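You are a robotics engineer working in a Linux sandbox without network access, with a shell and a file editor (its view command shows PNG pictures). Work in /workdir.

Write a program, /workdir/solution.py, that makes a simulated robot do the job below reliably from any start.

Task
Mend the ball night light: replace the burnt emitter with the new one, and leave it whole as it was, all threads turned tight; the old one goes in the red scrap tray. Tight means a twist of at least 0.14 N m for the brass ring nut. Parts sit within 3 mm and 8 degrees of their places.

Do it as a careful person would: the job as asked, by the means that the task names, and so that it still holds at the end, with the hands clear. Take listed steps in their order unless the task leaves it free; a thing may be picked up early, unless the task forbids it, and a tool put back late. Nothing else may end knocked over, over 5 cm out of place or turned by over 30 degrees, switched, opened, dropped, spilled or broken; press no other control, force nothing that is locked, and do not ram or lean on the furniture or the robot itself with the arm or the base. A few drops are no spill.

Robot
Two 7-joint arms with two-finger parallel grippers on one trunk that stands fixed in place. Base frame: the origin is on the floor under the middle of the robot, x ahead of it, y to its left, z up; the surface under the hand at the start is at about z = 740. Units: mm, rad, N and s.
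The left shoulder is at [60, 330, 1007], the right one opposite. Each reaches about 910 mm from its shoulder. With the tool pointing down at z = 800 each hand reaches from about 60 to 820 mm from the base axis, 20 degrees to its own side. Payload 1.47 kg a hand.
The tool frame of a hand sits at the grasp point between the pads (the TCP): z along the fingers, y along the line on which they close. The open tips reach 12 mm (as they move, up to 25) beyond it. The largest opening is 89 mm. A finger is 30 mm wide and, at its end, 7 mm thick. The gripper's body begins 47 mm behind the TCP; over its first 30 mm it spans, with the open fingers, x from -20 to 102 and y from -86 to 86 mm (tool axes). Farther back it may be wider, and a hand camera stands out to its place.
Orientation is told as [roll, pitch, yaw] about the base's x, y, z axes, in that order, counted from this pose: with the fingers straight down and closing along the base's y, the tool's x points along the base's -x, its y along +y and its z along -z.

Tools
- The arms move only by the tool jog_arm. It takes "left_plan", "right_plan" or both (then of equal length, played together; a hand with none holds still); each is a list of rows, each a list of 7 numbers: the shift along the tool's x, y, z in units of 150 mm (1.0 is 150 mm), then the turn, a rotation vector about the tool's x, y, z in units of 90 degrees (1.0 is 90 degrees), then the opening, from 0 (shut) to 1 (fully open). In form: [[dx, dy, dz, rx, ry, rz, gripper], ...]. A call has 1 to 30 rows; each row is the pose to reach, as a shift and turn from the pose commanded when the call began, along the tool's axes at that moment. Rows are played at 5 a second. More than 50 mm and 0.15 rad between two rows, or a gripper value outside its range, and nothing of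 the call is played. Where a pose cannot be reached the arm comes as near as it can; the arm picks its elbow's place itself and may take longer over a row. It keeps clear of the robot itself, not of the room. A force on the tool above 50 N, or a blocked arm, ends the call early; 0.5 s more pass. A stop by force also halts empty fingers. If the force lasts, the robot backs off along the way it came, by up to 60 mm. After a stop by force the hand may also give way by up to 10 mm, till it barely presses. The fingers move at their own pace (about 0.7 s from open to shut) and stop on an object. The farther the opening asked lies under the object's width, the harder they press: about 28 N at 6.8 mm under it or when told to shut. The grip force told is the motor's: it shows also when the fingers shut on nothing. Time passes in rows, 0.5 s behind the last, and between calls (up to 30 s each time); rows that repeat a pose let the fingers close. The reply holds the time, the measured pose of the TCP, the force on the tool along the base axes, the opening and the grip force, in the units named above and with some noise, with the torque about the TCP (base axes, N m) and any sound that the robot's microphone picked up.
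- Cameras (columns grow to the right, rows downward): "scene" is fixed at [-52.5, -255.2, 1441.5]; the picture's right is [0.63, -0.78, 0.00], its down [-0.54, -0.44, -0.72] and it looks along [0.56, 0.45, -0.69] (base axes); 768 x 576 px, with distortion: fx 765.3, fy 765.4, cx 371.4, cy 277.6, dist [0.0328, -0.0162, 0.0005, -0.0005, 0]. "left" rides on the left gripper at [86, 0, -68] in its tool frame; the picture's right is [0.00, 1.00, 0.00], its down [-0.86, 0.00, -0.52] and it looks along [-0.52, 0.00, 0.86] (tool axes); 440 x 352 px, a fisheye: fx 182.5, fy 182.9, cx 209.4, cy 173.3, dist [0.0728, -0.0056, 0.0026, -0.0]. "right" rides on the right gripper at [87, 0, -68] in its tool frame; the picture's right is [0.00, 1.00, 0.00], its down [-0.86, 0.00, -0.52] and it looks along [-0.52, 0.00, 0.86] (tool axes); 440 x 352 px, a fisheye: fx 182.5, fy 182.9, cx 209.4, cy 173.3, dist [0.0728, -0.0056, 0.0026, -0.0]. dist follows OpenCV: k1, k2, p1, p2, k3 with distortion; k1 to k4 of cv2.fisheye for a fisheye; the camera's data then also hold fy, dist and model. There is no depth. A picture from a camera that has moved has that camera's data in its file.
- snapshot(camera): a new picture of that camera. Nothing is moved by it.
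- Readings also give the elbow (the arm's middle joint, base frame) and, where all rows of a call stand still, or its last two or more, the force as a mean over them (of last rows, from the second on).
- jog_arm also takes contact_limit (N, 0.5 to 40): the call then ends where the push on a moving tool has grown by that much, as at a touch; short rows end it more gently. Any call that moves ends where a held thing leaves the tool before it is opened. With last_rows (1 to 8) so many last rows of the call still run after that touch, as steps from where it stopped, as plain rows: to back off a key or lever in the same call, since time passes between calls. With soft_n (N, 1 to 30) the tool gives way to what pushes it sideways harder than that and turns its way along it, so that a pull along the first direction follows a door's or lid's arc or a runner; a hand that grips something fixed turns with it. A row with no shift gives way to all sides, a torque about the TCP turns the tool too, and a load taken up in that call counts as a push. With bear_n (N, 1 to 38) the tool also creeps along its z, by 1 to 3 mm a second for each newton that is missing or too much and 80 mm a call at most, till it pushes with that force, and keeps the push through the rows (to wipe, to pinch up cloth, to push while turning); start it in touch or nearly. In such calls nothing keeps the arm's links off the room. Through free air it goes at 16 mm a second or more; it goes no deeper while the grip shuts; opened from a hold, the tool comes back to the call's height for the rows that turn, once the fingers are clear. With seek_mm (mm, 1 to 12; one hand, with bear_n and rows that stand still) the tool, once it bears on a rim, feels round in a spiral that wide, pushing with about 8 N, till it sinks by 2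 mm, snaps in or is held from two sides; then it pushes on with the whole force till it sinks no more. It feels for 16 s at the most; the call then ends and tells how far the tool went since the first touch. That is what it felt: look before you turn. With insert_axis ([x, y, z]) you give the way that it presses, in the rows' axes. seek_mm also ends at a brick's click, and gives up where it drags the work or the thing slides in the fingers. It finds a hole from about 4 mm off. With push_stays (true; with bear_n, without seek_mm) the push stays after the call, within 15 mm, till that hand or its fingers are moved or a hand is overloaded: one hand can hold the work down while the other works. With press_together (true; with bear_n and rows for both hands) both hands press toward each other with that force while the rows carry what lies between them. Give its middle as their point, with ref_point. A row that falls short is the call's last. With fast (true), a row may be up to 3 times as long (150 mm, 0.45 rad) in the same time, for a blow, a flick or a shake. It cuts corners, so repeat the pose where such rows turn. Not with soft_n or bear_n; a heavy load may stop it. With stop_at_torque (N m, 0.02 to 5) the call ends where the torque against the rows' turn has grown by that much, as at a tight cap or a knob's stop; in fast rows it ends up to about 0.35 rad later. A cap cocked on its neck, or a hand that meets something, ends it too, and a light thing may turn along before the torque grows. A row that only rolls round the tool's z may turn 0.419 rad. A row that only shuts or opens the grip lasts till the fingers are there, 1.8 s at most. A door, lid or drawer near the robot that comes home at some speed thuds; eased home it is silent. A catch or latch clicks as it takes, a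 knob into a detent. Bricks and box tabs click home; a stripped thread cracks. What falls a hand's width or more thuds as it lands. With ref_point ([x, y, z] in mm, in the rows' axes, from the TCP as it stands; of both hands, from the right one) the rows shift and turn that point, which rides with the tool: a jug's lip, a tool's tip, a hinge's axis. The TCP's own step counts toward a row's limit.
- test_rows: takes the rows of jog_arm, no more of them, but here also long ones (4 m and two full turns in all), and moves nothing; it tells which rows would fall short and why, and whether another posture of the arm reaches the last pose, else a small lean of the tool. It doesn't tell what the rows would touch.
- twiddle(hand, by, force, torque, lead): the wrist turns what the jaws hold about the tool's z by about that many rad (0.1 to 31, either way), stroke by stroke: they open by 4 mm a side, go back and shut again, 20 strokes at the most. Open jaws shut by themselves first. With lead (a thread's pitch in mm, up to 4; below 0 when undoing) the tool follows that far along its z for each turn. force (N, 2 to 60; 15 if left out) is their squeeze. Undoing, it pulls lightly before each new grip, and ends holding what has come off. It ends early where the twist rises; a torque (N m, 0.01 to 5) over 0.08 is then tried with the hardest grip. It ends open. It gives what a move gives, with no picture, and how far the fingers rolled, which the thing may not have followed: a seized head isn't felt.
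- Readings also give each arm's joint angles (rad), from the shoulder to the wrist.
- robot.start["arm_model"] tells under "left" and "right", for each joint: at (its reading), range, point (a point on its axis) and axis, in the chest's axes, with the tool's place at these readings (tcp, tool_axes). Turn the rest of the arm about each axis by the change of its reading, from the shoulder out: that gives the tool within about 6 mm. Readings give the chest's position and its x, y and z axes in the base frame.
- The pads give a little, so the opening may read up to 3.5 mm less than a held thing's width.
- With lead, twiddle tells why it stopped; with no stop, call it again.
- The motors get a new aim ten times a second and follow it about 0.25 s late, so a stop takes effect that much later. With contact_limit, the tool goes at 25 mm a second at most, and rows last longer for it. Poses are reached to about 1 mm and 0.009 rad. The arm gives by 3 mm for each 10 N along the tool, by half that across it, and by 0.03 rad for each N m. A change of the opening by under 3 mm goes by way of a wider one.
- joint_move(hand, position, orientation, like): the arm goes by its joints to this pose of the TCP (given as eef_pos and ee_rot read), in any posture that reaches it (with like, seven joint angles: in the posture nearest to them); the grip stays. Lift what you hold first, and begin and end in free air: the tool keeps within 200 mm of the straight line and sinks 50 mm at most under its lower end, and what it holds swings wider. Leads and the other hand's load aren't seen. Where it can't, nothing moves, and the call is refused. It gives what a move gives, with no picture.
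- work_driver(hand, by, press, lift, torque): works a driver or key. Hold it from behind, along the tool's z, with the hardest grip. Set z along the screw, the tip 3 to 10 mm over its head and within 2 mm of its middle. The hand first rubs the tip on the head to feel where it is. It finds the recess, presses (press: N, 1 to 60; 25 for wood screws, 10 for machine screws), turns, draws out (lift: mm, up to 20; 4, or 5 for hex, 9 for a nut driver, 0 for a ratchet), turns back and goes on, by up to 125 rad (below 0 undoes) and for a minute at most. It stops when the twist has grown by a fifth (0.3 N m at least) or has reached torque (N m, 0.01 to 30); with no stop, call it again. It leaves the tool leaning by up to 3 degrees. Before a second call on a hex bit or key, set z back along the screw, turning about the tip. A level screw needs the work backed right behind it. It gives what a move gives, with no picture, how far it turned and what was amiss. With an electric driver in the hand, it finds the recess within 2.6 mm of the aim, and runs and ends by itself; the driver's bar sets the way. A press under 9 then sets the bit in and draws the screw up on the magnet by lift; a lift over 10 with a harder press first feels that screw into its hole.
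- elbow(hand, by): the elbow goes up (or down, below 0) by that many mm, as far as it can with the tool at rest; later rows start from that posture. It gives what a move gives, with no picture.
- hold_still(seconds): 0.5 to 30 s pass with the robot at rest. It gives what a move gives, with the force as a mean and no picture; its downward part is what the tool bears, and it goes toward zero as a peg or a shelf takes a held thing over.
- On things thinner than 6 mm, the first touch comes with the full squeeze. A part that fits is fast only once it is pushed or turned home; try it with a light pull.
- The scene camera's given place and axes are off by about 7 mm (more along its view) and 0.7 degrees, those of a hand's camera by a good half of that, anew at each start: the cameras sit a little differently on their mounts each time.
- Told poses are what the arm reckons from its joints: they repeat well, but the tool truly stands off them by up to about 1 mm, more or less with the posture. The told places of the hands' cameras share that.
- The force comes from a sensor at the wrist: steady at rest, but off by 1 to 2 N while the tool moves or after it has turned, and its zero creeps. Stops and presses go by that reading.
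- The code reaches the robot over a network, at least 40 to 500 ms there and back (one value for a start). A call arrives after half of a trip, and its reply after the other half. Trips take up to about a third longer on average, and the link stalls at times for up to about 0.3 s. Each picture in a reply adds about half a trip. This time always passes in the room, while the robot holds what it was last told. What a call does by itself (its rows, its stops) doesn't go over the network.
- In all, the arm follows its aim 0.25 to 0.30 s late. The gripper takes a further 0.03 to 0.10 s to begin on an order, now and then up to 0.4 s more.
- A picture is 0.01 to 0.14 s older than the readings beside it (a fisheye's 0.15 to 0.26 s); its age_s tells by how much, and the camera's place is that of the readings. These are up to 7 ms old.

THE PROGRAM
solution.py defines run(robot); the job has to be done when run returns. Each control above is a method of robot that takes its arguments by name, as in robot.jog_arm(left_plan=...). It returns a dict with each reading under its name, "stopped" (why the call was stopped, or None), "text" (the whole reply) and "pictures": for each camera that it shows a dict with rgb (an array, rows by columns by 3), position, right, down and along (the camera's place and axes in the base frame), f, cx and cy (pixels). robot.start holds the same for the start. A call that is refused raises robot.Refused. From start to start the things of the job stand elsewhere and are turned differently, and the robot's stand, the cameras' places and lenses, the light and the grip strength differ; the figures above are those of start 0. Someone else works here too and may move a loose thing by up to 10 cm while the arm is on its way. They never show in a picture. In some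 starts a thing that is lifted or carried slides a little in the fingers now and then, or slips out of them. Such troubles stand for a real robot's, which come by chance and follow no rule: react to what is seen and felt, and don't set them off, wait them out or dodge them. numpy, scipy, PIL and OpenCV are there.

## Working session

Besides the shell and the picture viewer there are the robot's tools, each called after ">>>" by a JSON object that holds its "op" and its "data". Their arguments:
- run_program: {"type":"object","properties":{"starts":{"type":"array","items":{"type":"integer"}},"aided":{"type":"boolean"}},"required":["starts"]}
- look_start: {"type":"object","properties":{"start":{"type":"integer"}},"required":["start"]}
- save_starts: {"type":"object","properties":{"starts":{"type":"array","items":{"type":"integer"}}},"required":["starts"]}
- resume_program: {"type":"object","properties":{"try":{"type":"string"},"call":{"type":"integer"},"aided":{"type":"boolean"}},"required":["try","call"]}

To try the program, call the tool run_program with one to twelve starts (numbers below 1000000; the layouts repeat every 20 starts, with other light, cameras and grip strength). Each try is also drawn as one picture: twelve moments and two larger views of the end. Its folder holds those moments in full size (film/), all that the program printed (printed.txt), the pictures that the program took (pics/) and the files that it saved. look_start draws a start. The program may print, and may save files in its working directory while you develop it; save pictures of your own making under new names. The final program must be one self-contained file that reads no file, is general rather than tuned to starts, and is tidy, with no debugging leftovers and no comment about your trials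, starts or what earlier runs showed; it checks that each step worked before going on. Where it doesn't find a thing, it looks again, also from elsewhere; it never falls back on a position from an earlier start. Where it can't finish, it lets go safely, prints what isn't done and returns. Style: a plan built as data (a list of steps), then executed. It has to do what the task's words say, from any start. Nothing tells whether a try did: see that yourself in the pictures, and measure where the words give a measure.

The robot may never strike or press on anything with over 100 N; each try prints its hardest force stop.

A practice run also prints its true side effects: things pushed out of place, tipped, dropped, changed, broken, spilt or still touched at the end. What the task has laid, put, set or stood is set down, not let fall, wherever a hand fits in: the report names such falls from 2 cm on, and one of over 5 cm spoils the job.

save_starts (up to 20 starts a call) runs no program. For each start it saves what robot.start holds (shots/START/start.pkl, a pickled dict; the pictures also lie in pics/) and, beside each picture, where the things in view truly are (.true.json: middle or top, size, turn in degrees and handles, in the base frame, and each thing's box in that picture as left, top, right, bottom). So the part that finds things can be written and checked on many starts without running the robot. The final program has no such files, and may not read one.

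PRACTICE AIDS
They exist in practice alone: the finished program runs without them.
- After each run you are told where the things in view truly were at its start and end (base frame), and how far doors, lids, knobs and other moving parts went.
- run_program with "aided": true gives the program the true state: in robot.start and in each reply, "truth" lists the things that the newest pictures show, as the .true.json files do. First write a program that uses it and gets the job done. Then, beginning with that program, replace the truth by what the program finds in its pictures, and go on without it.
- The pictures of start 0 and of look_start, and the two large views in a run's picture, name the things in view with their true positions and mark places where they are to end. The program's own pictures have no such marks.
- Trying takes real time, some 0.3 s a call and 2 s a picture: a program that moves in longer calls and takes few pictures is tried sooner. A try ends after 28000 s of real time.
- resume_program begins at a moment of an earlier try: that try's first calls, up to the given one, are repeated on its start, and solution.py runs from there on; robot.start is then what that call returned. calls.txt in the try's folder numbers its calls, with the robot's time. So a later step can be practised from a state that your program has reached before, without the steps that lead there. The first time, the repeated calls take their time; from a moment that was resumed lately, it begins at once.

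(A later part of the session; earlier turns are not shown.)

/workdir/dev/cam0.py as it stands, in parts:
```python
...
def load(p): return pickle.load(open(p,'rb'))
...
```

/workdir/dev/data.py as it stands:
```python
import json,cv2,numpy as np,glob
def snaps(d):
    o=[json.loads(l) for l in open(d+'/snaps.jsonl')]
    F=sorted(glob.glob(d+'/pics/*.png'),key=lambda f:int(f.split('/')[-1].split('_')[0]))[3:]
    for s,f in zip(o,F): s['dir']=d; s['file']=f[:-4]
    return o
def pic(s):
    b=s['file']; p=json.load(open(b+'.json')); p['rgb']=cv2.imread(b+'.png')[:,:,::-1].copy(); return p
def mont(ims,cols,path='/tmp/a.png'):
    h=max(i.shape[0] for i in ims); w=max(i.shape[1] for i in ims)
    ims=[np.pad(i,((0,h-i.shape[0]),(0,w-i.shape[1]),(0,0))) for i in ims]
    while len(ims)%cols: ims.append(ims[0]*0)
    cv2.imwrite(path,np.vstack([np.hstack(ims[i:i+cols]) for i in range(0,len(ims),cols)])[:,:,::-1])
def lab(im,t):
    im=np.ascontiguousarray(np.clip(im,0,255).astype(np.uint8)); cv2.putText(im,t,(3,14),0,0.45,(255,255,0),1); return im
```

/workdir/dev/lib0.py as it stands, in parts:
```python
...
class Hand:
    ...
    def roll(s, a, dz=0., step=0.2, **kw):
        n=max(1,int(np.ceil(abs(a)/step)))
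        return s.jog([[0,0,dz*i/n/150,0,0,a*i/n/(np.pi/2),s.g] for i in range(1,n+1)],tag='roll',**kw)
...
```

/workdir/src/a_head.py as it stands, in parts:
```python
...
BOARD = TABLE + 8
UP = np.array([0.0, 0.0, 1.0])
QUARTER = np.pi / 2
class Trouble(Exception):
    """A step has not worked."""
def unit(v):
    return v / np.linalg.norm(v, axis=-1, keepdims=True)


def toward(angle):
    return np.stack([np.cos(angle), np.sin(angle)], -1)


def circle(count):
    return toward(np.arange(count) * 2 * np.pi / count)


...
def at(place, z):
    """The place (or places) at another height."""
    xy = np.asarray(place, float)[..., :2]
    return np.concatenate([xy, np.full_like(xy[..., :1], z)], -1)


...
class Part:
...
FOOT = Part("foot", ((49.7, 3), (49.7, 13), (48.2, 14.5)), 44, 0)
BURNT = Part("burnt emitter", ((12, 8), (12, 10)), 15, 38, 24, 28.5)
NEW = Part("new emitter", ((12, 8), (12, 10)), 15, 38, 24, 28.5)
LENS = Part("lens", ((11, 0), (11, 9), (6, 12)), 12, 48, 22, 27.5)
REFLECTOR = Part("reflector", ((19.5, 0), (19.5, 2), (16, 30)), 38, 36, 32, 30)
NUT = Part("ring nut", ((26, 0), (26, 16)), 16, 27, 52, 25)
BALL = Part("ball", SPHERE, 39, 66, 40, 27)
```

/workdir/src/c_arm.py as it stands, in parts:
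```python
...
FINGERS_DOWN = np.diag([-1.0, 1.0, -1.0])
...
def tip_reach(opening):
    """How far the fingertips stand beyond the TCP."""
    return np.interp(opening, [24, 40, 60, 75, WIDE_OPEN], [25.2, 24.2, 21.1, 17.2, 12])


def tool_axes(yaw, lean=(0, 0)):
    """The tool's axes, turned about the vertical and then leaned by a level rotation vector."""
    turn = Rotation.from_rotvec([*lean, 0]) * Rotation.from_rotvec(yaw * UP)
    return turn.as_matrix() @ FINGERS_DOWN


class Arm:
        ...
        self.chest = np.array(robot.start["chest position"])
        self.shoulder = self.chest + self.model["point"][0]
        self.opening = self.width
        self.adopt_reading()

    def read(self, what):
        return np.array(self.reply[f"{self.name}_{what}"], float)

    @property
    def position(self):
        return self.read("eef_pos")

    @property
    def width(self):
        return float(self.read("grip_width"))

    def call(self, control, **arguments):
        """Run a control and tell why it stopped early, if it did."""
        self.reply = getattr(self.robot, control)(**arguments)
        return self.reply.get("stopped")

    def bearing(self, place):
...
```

View /tmp/a.png

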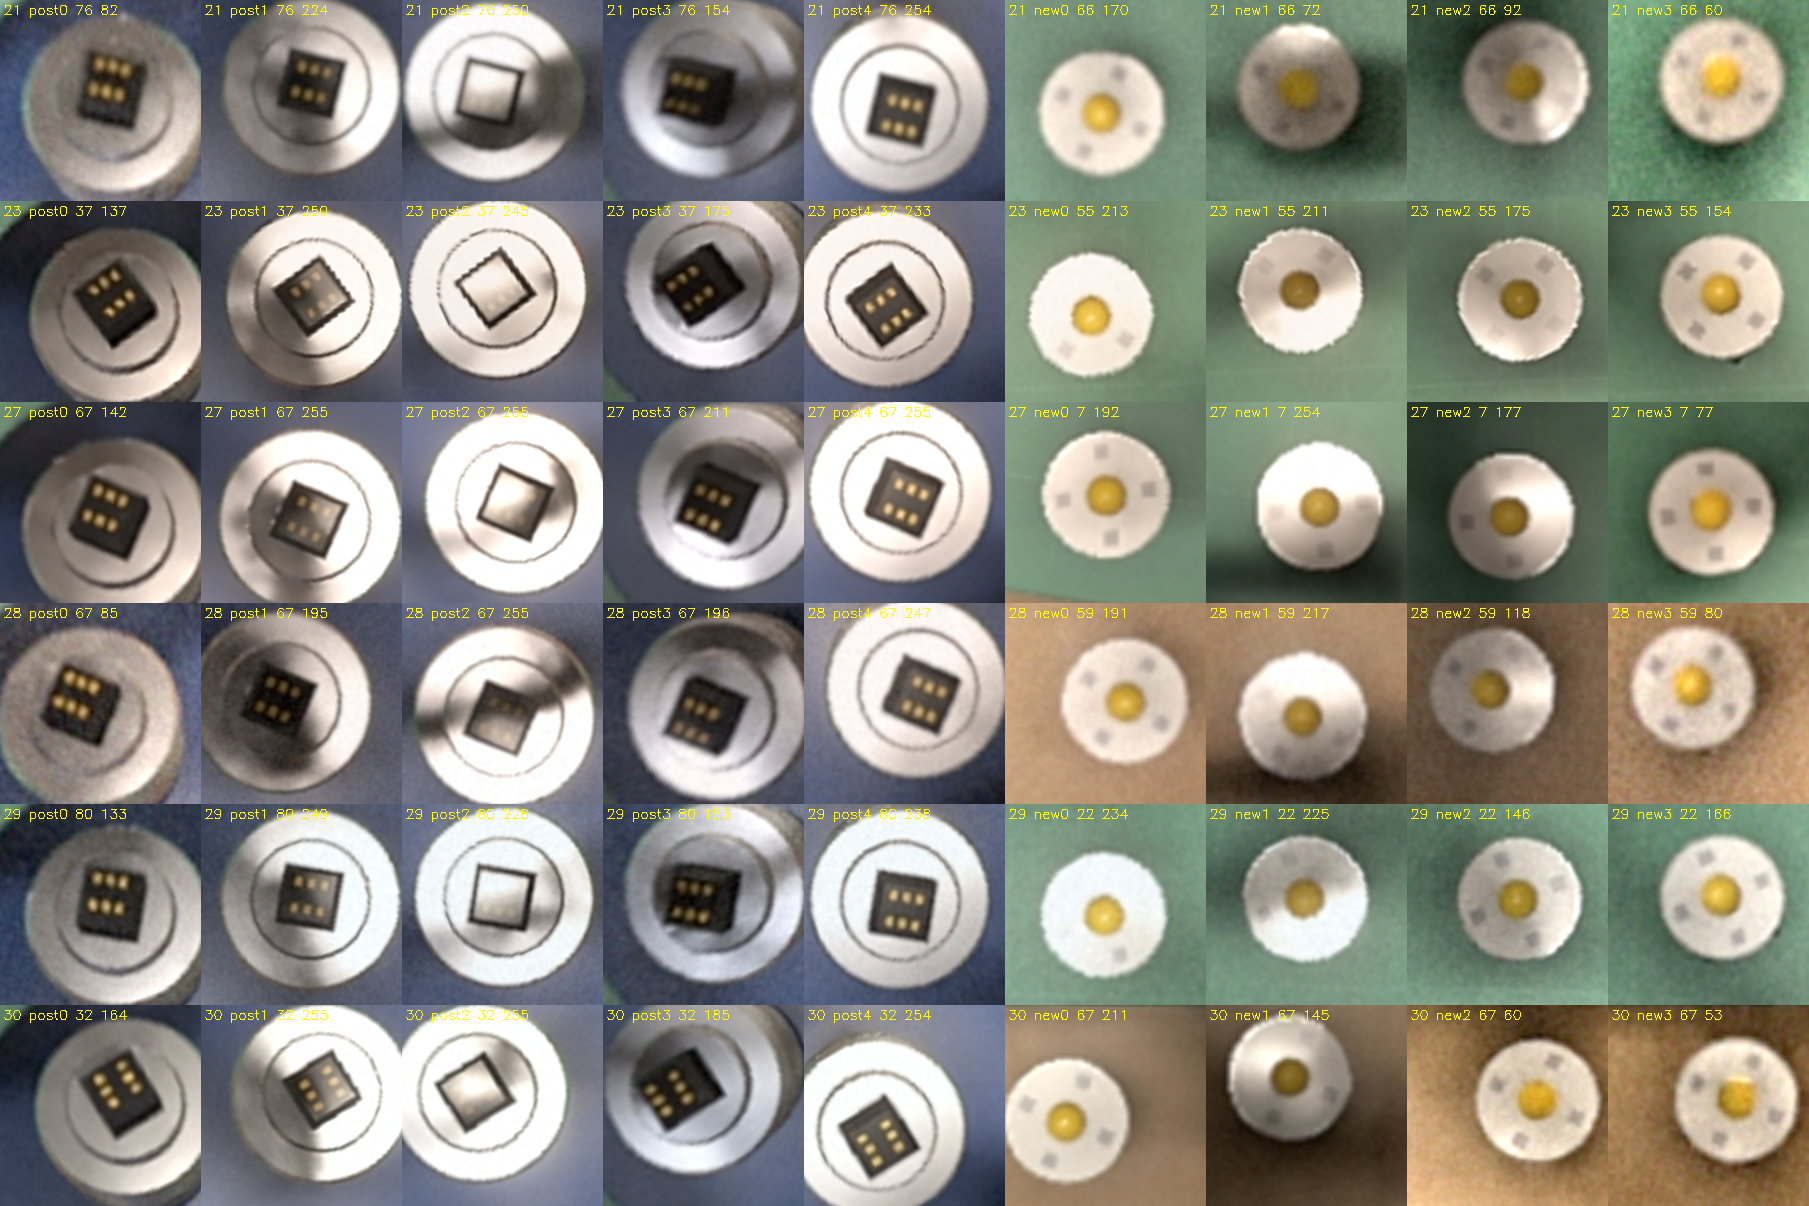

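```bash
cd /workdir && python - <<'E'
s=open('src/c_arm.py').read()
s=s.replace('''def tool_axes(''','''def hand_blocks(opening):
    """The hand's shape in tool axes, as blocks: x from, x to, |y| from, |y| to, z of the lower end."""
    half, tip = opening / 2, tip_reach(opening)
    return np.array([(-15, 15, half, half + 9, tip),            # fingertips
                     (-15, 15, half, half + 18, tip - 14),      # backs of the fingers
                     (-20, 20, half, half + 35, tip - 37),      # finger joints
                     (-20, 20, 15, 80, tip - 52),               # linkage
                     (-40, 40, 0, 50, -47),                     # palm
                     (40, 104, 0, 35, -47)])                    # camera


def tool_axes(''')
s=s.replace('''    @property
    def width(self):''','''    @property
    def axes(self):
        return Rotation.from_euler("xyz", self.read("ee_rot")).as_matrix() @ FINGERS_DOWN

    @property
    def width(self):''')
open('src/c_arm.py','w').write(s)
E
cat > src/d_see.py <<'E'
# ---------------------------------------------------------------------------- seeing

# Hues are (log R/G, log B/G) less those of the green board, which cancels light and colour cast.
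GREEN, WOOD, WHITE, BLUE, RED = (0, 0), (0.54, -0.07), (0.35, 0.17), (0.22, 0.5), (1.4, 0)


def hue_gap(hue, other):
    return np.linalg.norm(hue - np.float32(other), axis=-1)


class View:
    """A picture from a hand's fisheye camera.

    The mount says how the camera sits on the hand: its offset from the TCP and its small turn
    against the told axes, both in camera axes, and the relative error of its focal length.
    """

    def __init__(self, picture, tcp, hand_axes, opening, mount):
        self.picture, self.tcp = picture, tcp
        self.rgb = picture["rgb"].astype(np.float32)
        self.told_axes = Rotation.from_matrix([picture[k] for k in ("right", "down", "along")]).as_matrix()
        self.centre = np.array([picture["cx"], picture["cy"]])
        self.lens = [*picture["dist"][::-1], 1]
        self.set_mount(mount)
        hues = self.raw_hue(cv2.blur(self.rgb, (5, 5))[::4, ::4]).reshape(-1, 2)
        greens = hues[(hues[:, 0] < -0.14) & (hues[:, 1] < -0.07)]
        self.green = np.median(greens, axis=0) if len(greens) > 100 else np.float32([-0.32, -0.22])
        self.free = np.zeros(self.rgb.shape[:2], np.uint8)
        cv2.circle(self.free, self.centre.astype(int).tolist(), int(1.17 * picture["f"]), 1, -1)
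        for x0, x1, y0, y1, z in hand_blocks(opening)[:-1]:
            block = np.mgrid[x0:x1:3j, y0:y1:3j, -50:z:3j].reshape(3, -1).T
            for side in (1, -1):
                pixels = self.project(tcp + block * [1, side, 1] @ hand_axes.T)
                cv2.fillConvexPoly(self.free, cv2.convexHull(pixels.astype(np.int32)), 0)

    def set_mount(self, mount):
        self.origin = self.tcp + mount[:3] @ self.told_axes
        self.axes = Rotation.from_rotvec(mount[3:6]).as_matrix() @ self.told_axes
        self.focal = (1 + mount[6]) * np.array([self.picture["f"], self.picture["fy"]])

    def project(self, points):
        local = (points - self.origin) @ self.axes.T
        off = np.linalg.norm(local[..., :2], axis=-1, keepdims=True) + 1e-9
        angle = np.arctan2(off, local[..., 2:])
        return self.centre + self.focal * local[..., :2] * angle * np.polyval(self.lens, angle ** 2) / off

    def rays(self, pixels):
        plane = (pixels - self.centre) / self.focal
        angle = off = np.linalg.norm(plane, axis=-1, keepdims=True) + 1e-9
        for _ in range(6):
            angle = off / np.polyval(self.lens, angle ** 2)
        return np.hstack([plane * np.sin(angle) / off, np.cos(angle)]) @ self.axes

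    def sample(self, points):
        """The colours at an array of points, and which of them are in sight past the hand."""
        shape = points.shape[:-1]
        pixels = self.project(points).astype(np.float32).reshape(shape[0], -1, 2)
        colours = cv2.remap(self.rgb, pixels, None, cv2.INTER_CUBIC).clip(0)
        return colours.reshape(*shape, 3), cv2.remap(self.free, pixels, None, cv2.INTER_NEAREST).reshape(shape) > 0

    @staticmethod
    def raw_hue(colours):
        return np.log((colours[..., ::2] + 2) / (colours[..., 1:2] + 2))

    def hue(self, colours):
        return self.raw_hue(colours) - self.green


class Outline:
    """The outline that a convex cloud of points shows in a view, in a plane across the line of sight."""

    def __init__(self, view, cloud):
        self.view, self.middle = view, cloud.mean(axis=0)
        self.range = np.linalg.norm(self.middle - view.origin)
        self.pixel = self.range / view.focal[0]
        self.sight = unit(self.middle - view.origin)
        across = unit(np.cross(view.axes[1], self.sight))
        self.plane = np.array([across, np.cross(self.sight, across)])
        self.hull = cv2.convexHull(self.pierce(cloud - view.origin).astype(np.float32), returnPoints=False)
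        self.corners = self.pierce(cloud[self.hull[:, 0]] - view.origin)

    def pierce(self, rays):
        return self.range * (rays @ self.plane.T) / (rays @ self.sight).clip(1e-6)[:, None]

    def outside(self, rays):
        """By how many mm each ray passes outside."""
        normals = circle(120).T
        return (self.pierce(rays) @ normals - (self.corners @ normals).max(axis=0)).max(axis=1)

    def trace(self, count=60):
        """Points spread evenly along it, with the directions along it and outward."""
        loop = np.vstack([self.corners, self.corners[:1]])
        run = np.r_[0, np.cumsum(np.linalg.norm(np.diff(loop, axis=0), axis=1))]
        points = np.column_stack([np.interp(np.arange(count) * run[-1] / count, run, c) for c in loop.T])
        along = unit(np.roll(points, -1, axis=0) - np.roll(points, 1, axis=0))
        return self.middle + points @ self.plane, along @ self.plane, along[:, ::-1] * [1, -1] @ self.plane


@dataclass
class Edges:
    """Where an outline was found in a picture."""
    pixels: np.ndarray
    strength: np.ndarray
    match: float        # share of the visible outline that lies on a clear edge


ANY_CONTRAST = np.array([[0.25, 0.5, 0.25], [2, -2, 0], [0, -1.5, 1.5]])
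BLUE_TO_GREEN = np.array([0.125, 1.75, -1.375])


def find_edges(view, cloud, play, covers=(), blue=False):
    """Slide the cloud's outline by up to `play` mm onto the picture's edges; None if out of sight."""
    outline = Outline(view, cloud)
    points, along, outward = outline.trace()
    shown = view.sample(points)[1] & view.sample(points + 2 * outline.pixel * outward)[1]
    for cover in covers:
        shown &= Outline(view, cover).outside(points - view.origin) > 2
    if shown.mean() < 0.3:
        return None
    points, along, outward = points[shown], along[shown], outward[shown]
    fine = outline.pixel / 4
    half = int(play / fine) + 16
    offsets = np.arange(-half, half + 1) * fine
    strips = points[:, None] + outward[:, None] * offsets[:, None]
    colours = np.mean([view.sample(strips + k * outline.pixel * along[:, None])[0] for k in (-1.2, 0, 1.2)], axis=0)
    slope = 4 * gaussian_filter1d(np.sqrt(colours + 8), 2.5, axis=1, order=1)
    edge = (slope @ BLUE_TO_GREEN).clip(0) if blue else np.linalg.norm(slope @ ANY_CONTRAST.T, axis=2)
    each = np.arange(len(points))
    shifts = np.mgrid[-play:play:2 * fine, -play:play:2 * fine].reshape(2, -1).T
    shifts = shifts[np.linalg.norm(shifts, axis=1) <= play] @ outline.plane
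    trials = np.rint(shifts @ outward.T / fine).astype(int) + half
    best = trials[np.tanh(edge / 0.6)[each, trials].mean(axis=1).argmax()]
    peak = (edge * (abs(np.arange(len(offsets)) - best[:, None]) <= 7)).argmax(axis=1)
    clear = (abs(peak - best) <= 4) & (edge[each, peak] > 2.5 * np.median(edge[each, best + 15]))
    return Edges(view.project(strips[each, peak]), np.tanh(edge[each, peak] / 0.6), clear.mean())


def misfit(view, cloud, edges):
    """How far the edges lie off the cloud's outline, in weighted pixels."""
    outline = Outline(view, cloud)
    return edges.strength * outline.outside(view.rays(edges.pixels)) / outline.pixel


def fit_place(view, part, guess, play, covers=()):
    """The place near the guess where the part's outline suits the picture, and how well it does."""
    place = np.array(guess, float)
    for reach in (play, 3):
        cloud = part.points(place)
        edges = find_edges(view, cloud, reach, covers, blue=part is FOOT)
        if edges is None:
            return place, 0.0
        shift = least_squares(lambda xy: misfit(view, cloud + at(xy, 0), edges), [0.0, 0.0],
                              loss="soft_l1", f_scale=0.4, max_nfev=15).x
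        place = place + at(shift, 0)
    return place, edges.match


def lamp_covers(foot, parts):
    return [part.points(foot + part.seat * UP) for part in parts]


def fit_mount(views, told, foot):
    """The camera mount and the lamp's place with which all views of the whole lamp agree."""
    doubt = np.array([1, 1, 1.3, 0.0023, 0.0023, 0.0023, 0.0025])

    def clouds(state):
        return lamp_covers(at(state[7:], BOARD), (FOOT, BALL, NUT, REFLECTOR))

    def errors(state):
        solids = clouds(state)
        for view in views:
            view.set_mount(state)
        return np.concatenate([misfit(view, solids[k], edges) for view, k, edges in found]
                              + [(state[:7] - told) / doubt])

    best = np.r_[told, foot[:2]]
    for play in (14, 4, 2):
        solids = clouds(best)
        found = [(view, 0, find_edges(view, solids[0], play, solids[1:], blue=True)) for view in views]
        found += [(view, 1, find_edges(view, solids[1], play)) for view in views]
        found = [entry for entry in found if entry[2] and entry[2].match > 0.25]
        if len(found) < len(views):
            raise Trouble("the lamp's outline does not show")
        best = least_squares(errors, best, loss="soft_l1", f_scale=0.4, x_scale=np.r_[doubt, 1, 1], max_nfev=12).x
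        left_over = np.median(abs(errors(best)))
    if left_over > 0.5:
        raise Trouble("the views of the lamp do not agree")
    return best[:7], at(best[7:], BOARD)


E
cat > dev/ev.py <<'E'
import sys,os,pickle,time; sys.path.insert(0,'/workdir/dev')
from data import *
exec(''.join(open(f).read() for f in sorted(glob.glob('/workdir/src/[a-x]_*.py'))))
np.set_printoptions(precision=2,suppress=True,linewidth=220)
PART={'foot':FOOT,'burnt':BURNT,'new':NEW,'lens':LENS,'reflector':REFLECTOR,'nut':NUT,'ball':BALL}
def mk(s,m): 
    v=View(pic(s),np.array(s['tcp']),Rotation.from_euler('xyz',s['rot']).as_matrix()@FINGERS_DOWN,s['w'],m); v.s=s; return v
def told(s):
    p=pic(s); return np.r_[np.array([p['right'],p['down'],p['along']])@(np.array(p['position'])-s['tcp']),0,0,0,0]
def mount(d,redo=False):
    f=d+'/mount.pkl'
    if redo or not os.path.exists(f):
        S=snaps(d); m0=told(S[0]); V=[mk(s,m0) for s in S[:6]]; t=S[3]['T']['foot']
        m,foot=fit_mount(V,m0,np.array([t[0]+3,t[1]-3,748.])); pickle.dump((m,foot[:2]-t[:2]),open(f,'wb'))
    return pickle.load(open(f,'rb'))
def crop(v,c,half,k=3,clouds=(),pts=None,t=''):
    u=v.project(np.array(c,float)); A=np.array([[k,0,half-k*u[0]],[0,k,half-k*u[1]]]); im=cv2.warpAffine(v.rgb*(0.6+0.4*v.free[...,None]),A,(2*half,2*half),flags=cv2.INTER_CUBIC)
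    im=lab(255*(im.clip(0)/max(100,np.percentile(im,99)))**0.8,t)
    for cl in clouds:
        for q in v.project(Outline(v,cl).trace(40)[0]): cv2.circle(im,tuple(np.rint(A@[*q,1]).astype(int).tolist()),1,(255,0,0),-1)
    return im
E
cat > /tmp/t4.py <<'E'
from ev import *
from collections import defaultdict
R=defaultdict(list); ims=[]
for d in sorted(glob.glob('runs/018*')):
    t0=time.time(); m,off=mount(d,len(sys.argv)>1); S=snaps(d); 
    if len(sys.argv)>1: print(d[-2:],m[:3]-told(S[0])[:3],np.degrees(m[3:6]),round(m[6]*100,2),off,round(time.time()-t0,1))
    for s in S:
        tag=s['tag']; n=tag.split('_')[0].rstrip('0123')
        if n in PART and n in s['seen'] and (tag.endswith(('_over','board_hover')) or tag[:-1]=='new'):
            v=mk(s,m); t=s['T'][n]; g=np.array([t[0]+2,t[1]-2,max(740,t[5])]); p,q=fit_place(v,PART[n],g,6); e=p[:2]-t[:2]-off; a=s['rot'][2]
            R[tag].append([e@toward(a),e@toward(a+QUARTER),q])
            if d[-2:] in('21','28','34') and tag not in('new0','new1','new2'): ims.append(crop(v,p+PART[n].height/2*UP,90,2.2,[PART[n].points(p)],t=f'{tag} {q:.2f}'))
for k,r in R.items(): r=np.array(r); print(k,len(r),'mean',r.mean(0),'sd',r.std(0),'minq',r[:,2].min().round(2))
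mont(ims,10)
E
PYTHONPATH=dev python /tmp/t4.py 1
```

```text
Traceback (most recent call last):
  File "/tmp/t4.py", line 1, in <module>
    from ev import *
  File "/workdir/dev/ev.py", line 2, in <module>
    from data import *
  File "/workdir/dev/data.py", line 1, in <module>
    import json,cv2,numpy as np,glob
ModuleNotFoundError: No module named 'cv2'
```

View /tmp/a.png

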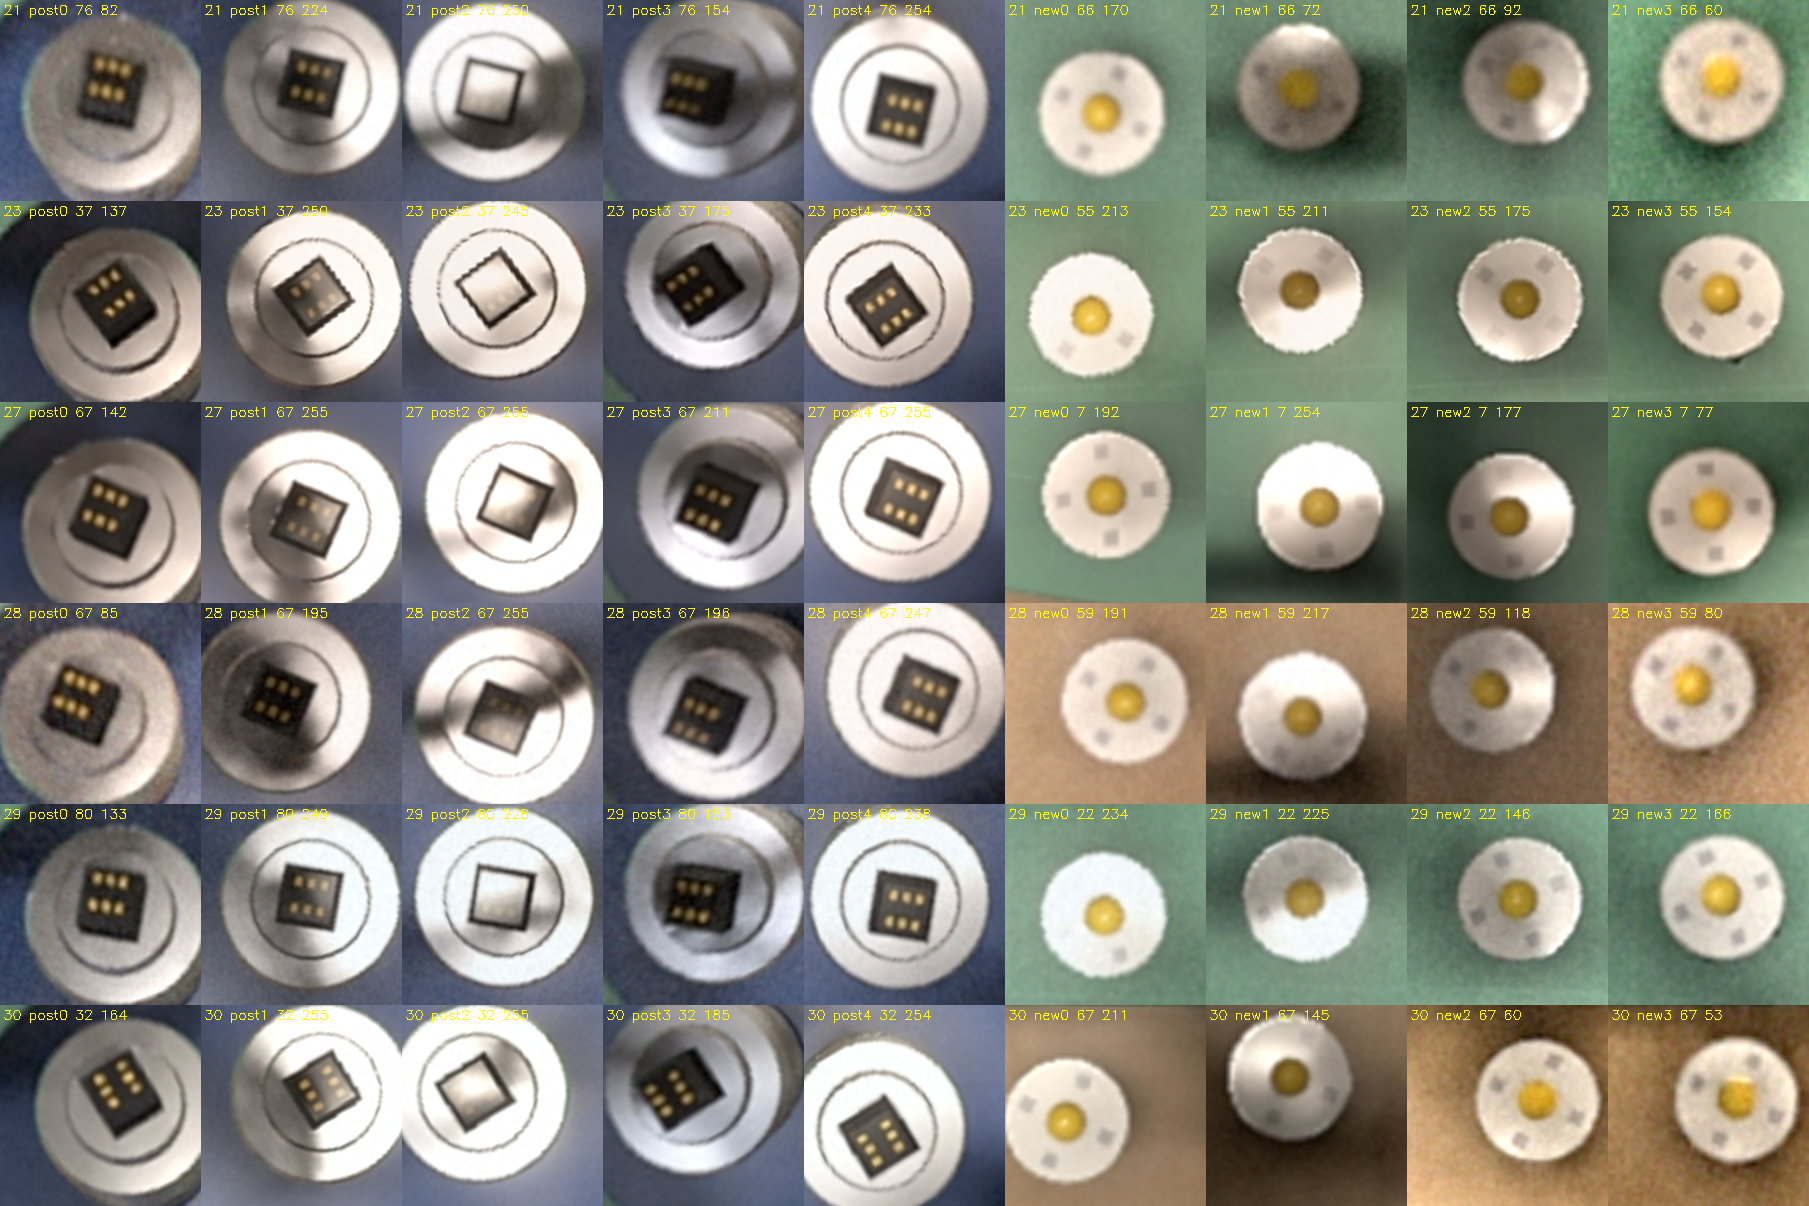

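```bash
cd /workdir && mv /tmp/t4.py dev/t4.py && rm -f /tmp/a.png && python dev/t4.py 1
```

```text
21 [ 3.47 -3.25 -1.83] [0.18 0.29 0.14] 0.58 [ 0.1 -0.1] 1.0
23 [ 3.07 -0.88  0.78] [0.34 0.11 0.22] 0.2 [-0.47  0.08] 0.9
25 [-2.92  0.64  9.35] [ 0.19 -0.36  0.01] 0.12 [-0.07 -0.16] 0.9
26 [ 0.34 -0.93 -5.47] [ 0.05 -0.84 -0.29] 0.53 [ 0.77 -1.  ] 1.1
27 [-0.42  0.7   3.28] [ 0.18 -0.25 -0.21] 0.33 [ 0.51 -0.03] 0.8
28 [-4.15 -3.1  -0.61] [ 0.18 -0.12  0.14] 0.35 [0.19 0.04] 1.0
29 [ 1.   -0.79  0.11] [-0.26 -0.52  0.  ] 0.73 [0.22 0.35] 1.1
30 [ 6.13 -2.65 -0.32] [ 0.08  0.25 -0.02] 0.37 [-1.1   0.58] 0.9
31 [-1.61 -0.27  2.99] [-0.01 -0.09 -0.04] -0.05 [-0.63 -0.61] 0.9
33 [ 2.18 -0.43 -0.17] [-0.14 -0.43 -0.1 ] 0.37 [ 0.14 -0.1 ] 0.8
34 [ 0.95 -2.29  5.32] [ 0.28 -0.28 -0.2 ] 0.48 [0.37 0.86] 0.8
36 [-2.14  1.82  3.73] [-0.81 -0.36 -0.38] 0.64 [-0.95 -0.66] 1.0
new0 11 mean [-0.32  0.08  1.  ] sd [0.39 0.28 0.  ] minq 0.98
new1 11 mean [-0.29  0.03  0.99] sd [0.42 0.48 0.03] minq 0.92
new2 11 mean [-0.06 -0.16  1.  ] sd [0.57 0.49 0.01] minq 0.95
new3 11 mean [-0.01 -0.15  1.  ] sd [0.54 0.41 0.  ] minq 1.0
new_board_hover 11 mean [-0.05 -0.05  1.  ] sd [0.46 0.46 0.  ] minq 1.0
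lens_over 9 mean [-0.04  0.01  1.  ] sd [0.53 0.69 0.  ] minq 1.0
lens_board_hover 9 mean [0.08 0.02 0.86] sd [0.5  0.54 0.04] minq 0.82
reflector_over 9 mean [-1.33  0.37  0.98] sd [0.51 0.5  0.02] minq 0.95
reflector_board_hover 9 mean [-0.8   0.08  0.86] sd [0.46 0.4  0.07] minq 0.75
nut_over 8 mean [-0.16  0.05  0.94] sd [0.56 0.55 0.07] minq 0.78
nut_board_hover 8 mean [ 0.25 -0.25  0.54] sd [0.67 0.38 0.06] minq 0.43
ball_over 8 mean [0.08 0.17 1.  ] sd [0.52 0.4  0.01] minq 0.98
ball_board_hover 8 mean [ 0.46 -0.    0.94] sd [0.95 0.47 0.05] minq 0.87
```

View /tmp/a.png

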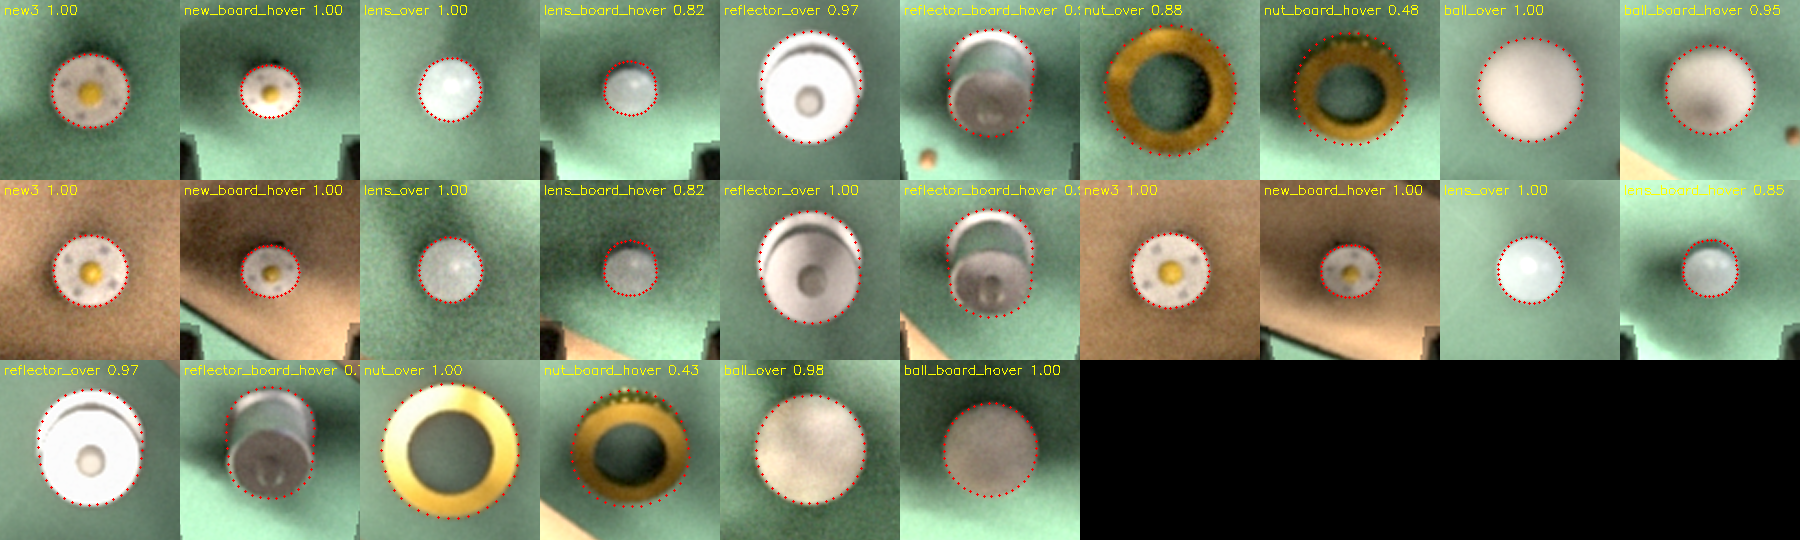

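```bash
cd /workdir && cat > dev/t5.py <<'E'
from ev import *
D={}
for d in sorted(glob.glob('runs/018*')):
    m,off=mount(d)
    for s in snaps(d):
        n=s['tag'].split('_')[0]
        if n in PART and n in s['seen'] and s['tag'].endswith(('_over','board_hover')): D.setdefault(n,{}).setdefault(d,[]).append((mk(s,m),np.r_[s['T'][n][:2]+off,748]))
for n,f,x in [('reflector',lambda x:((x[0],0),(x[0],2),(x[1],x[2])),[19,16,28]),('nut',lambda x:((x[0],x[1]),(x[0],x[2])),[25,1,16]),('lens',lambda x:((x[0],x[1]),(x[0],x[2])),[11,0,9]),('ball',lambda x:tuple((x[0]*np.cos(a),x[1]+x[0]*np.sin(a)) for a in np.linspace(-1.25,1.57,24)),[20,19])]:
    x=np.array(x,float)
    for it in range(3):
        P=Part('x',f(x),0,0); O=[(v,g,find_edges(v,P.points(g),3)) for L in D[n].values() for v,g in L]
        x=least_squares(lambda x:np.concatenate([misfit(v,Part('x',f(x),0,0).points(g),e) for v,g,e in O]),x,loss='soft_l1',f_scale=.5,max_nfev=10).x
    print(n,x,np.array([e.match for _,_,e in O]))
ims=[]
for d in sorted(glob.glob('runs/018*')):
    if d[-2:] not in('21','28','30','34','36'): continue
    S=snaps(d)
    for s in S[:2]:
        v=mk(s,told(s)); G=at(np.mgrid[850:150:-2,450:-350:-2].transpose(1,2,0),748); c,ok=v.sample(G); ims.append(lab(c*(0.3+0.7*ok[...,None]),d[-2:]))
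mont(ims,4)
E
python dev/t5.py
```

```text
reflector [20.03 15.51 28.19] [1.   0.88 1.   1.   1.   1.   0.98 0.95 1.   0.95 0.98 0.92 1.   0.93 0.98 0.97 0.95 0.9 ]
nut [25.83  3.   13.43] [0.98 0.88 1.   0.93 1.   0.97 1.   0.87 1.   0.88 1.   0.9  1.   0.93 1.   0.92]
lens [10.9   0.12  9.17] [1.   0.83 1.   0.88 1.   0.9  1.   0.83 1.   0.85 1.   0.88 1.   0.82 1.   0.88 1.   0.85]
ball [19.79 19.85] [1.   0.93 1.   0.97 1.   0.93 1.   0.93 1.   0.87 1.   1.   1.   1.   1.   1.  ]
```

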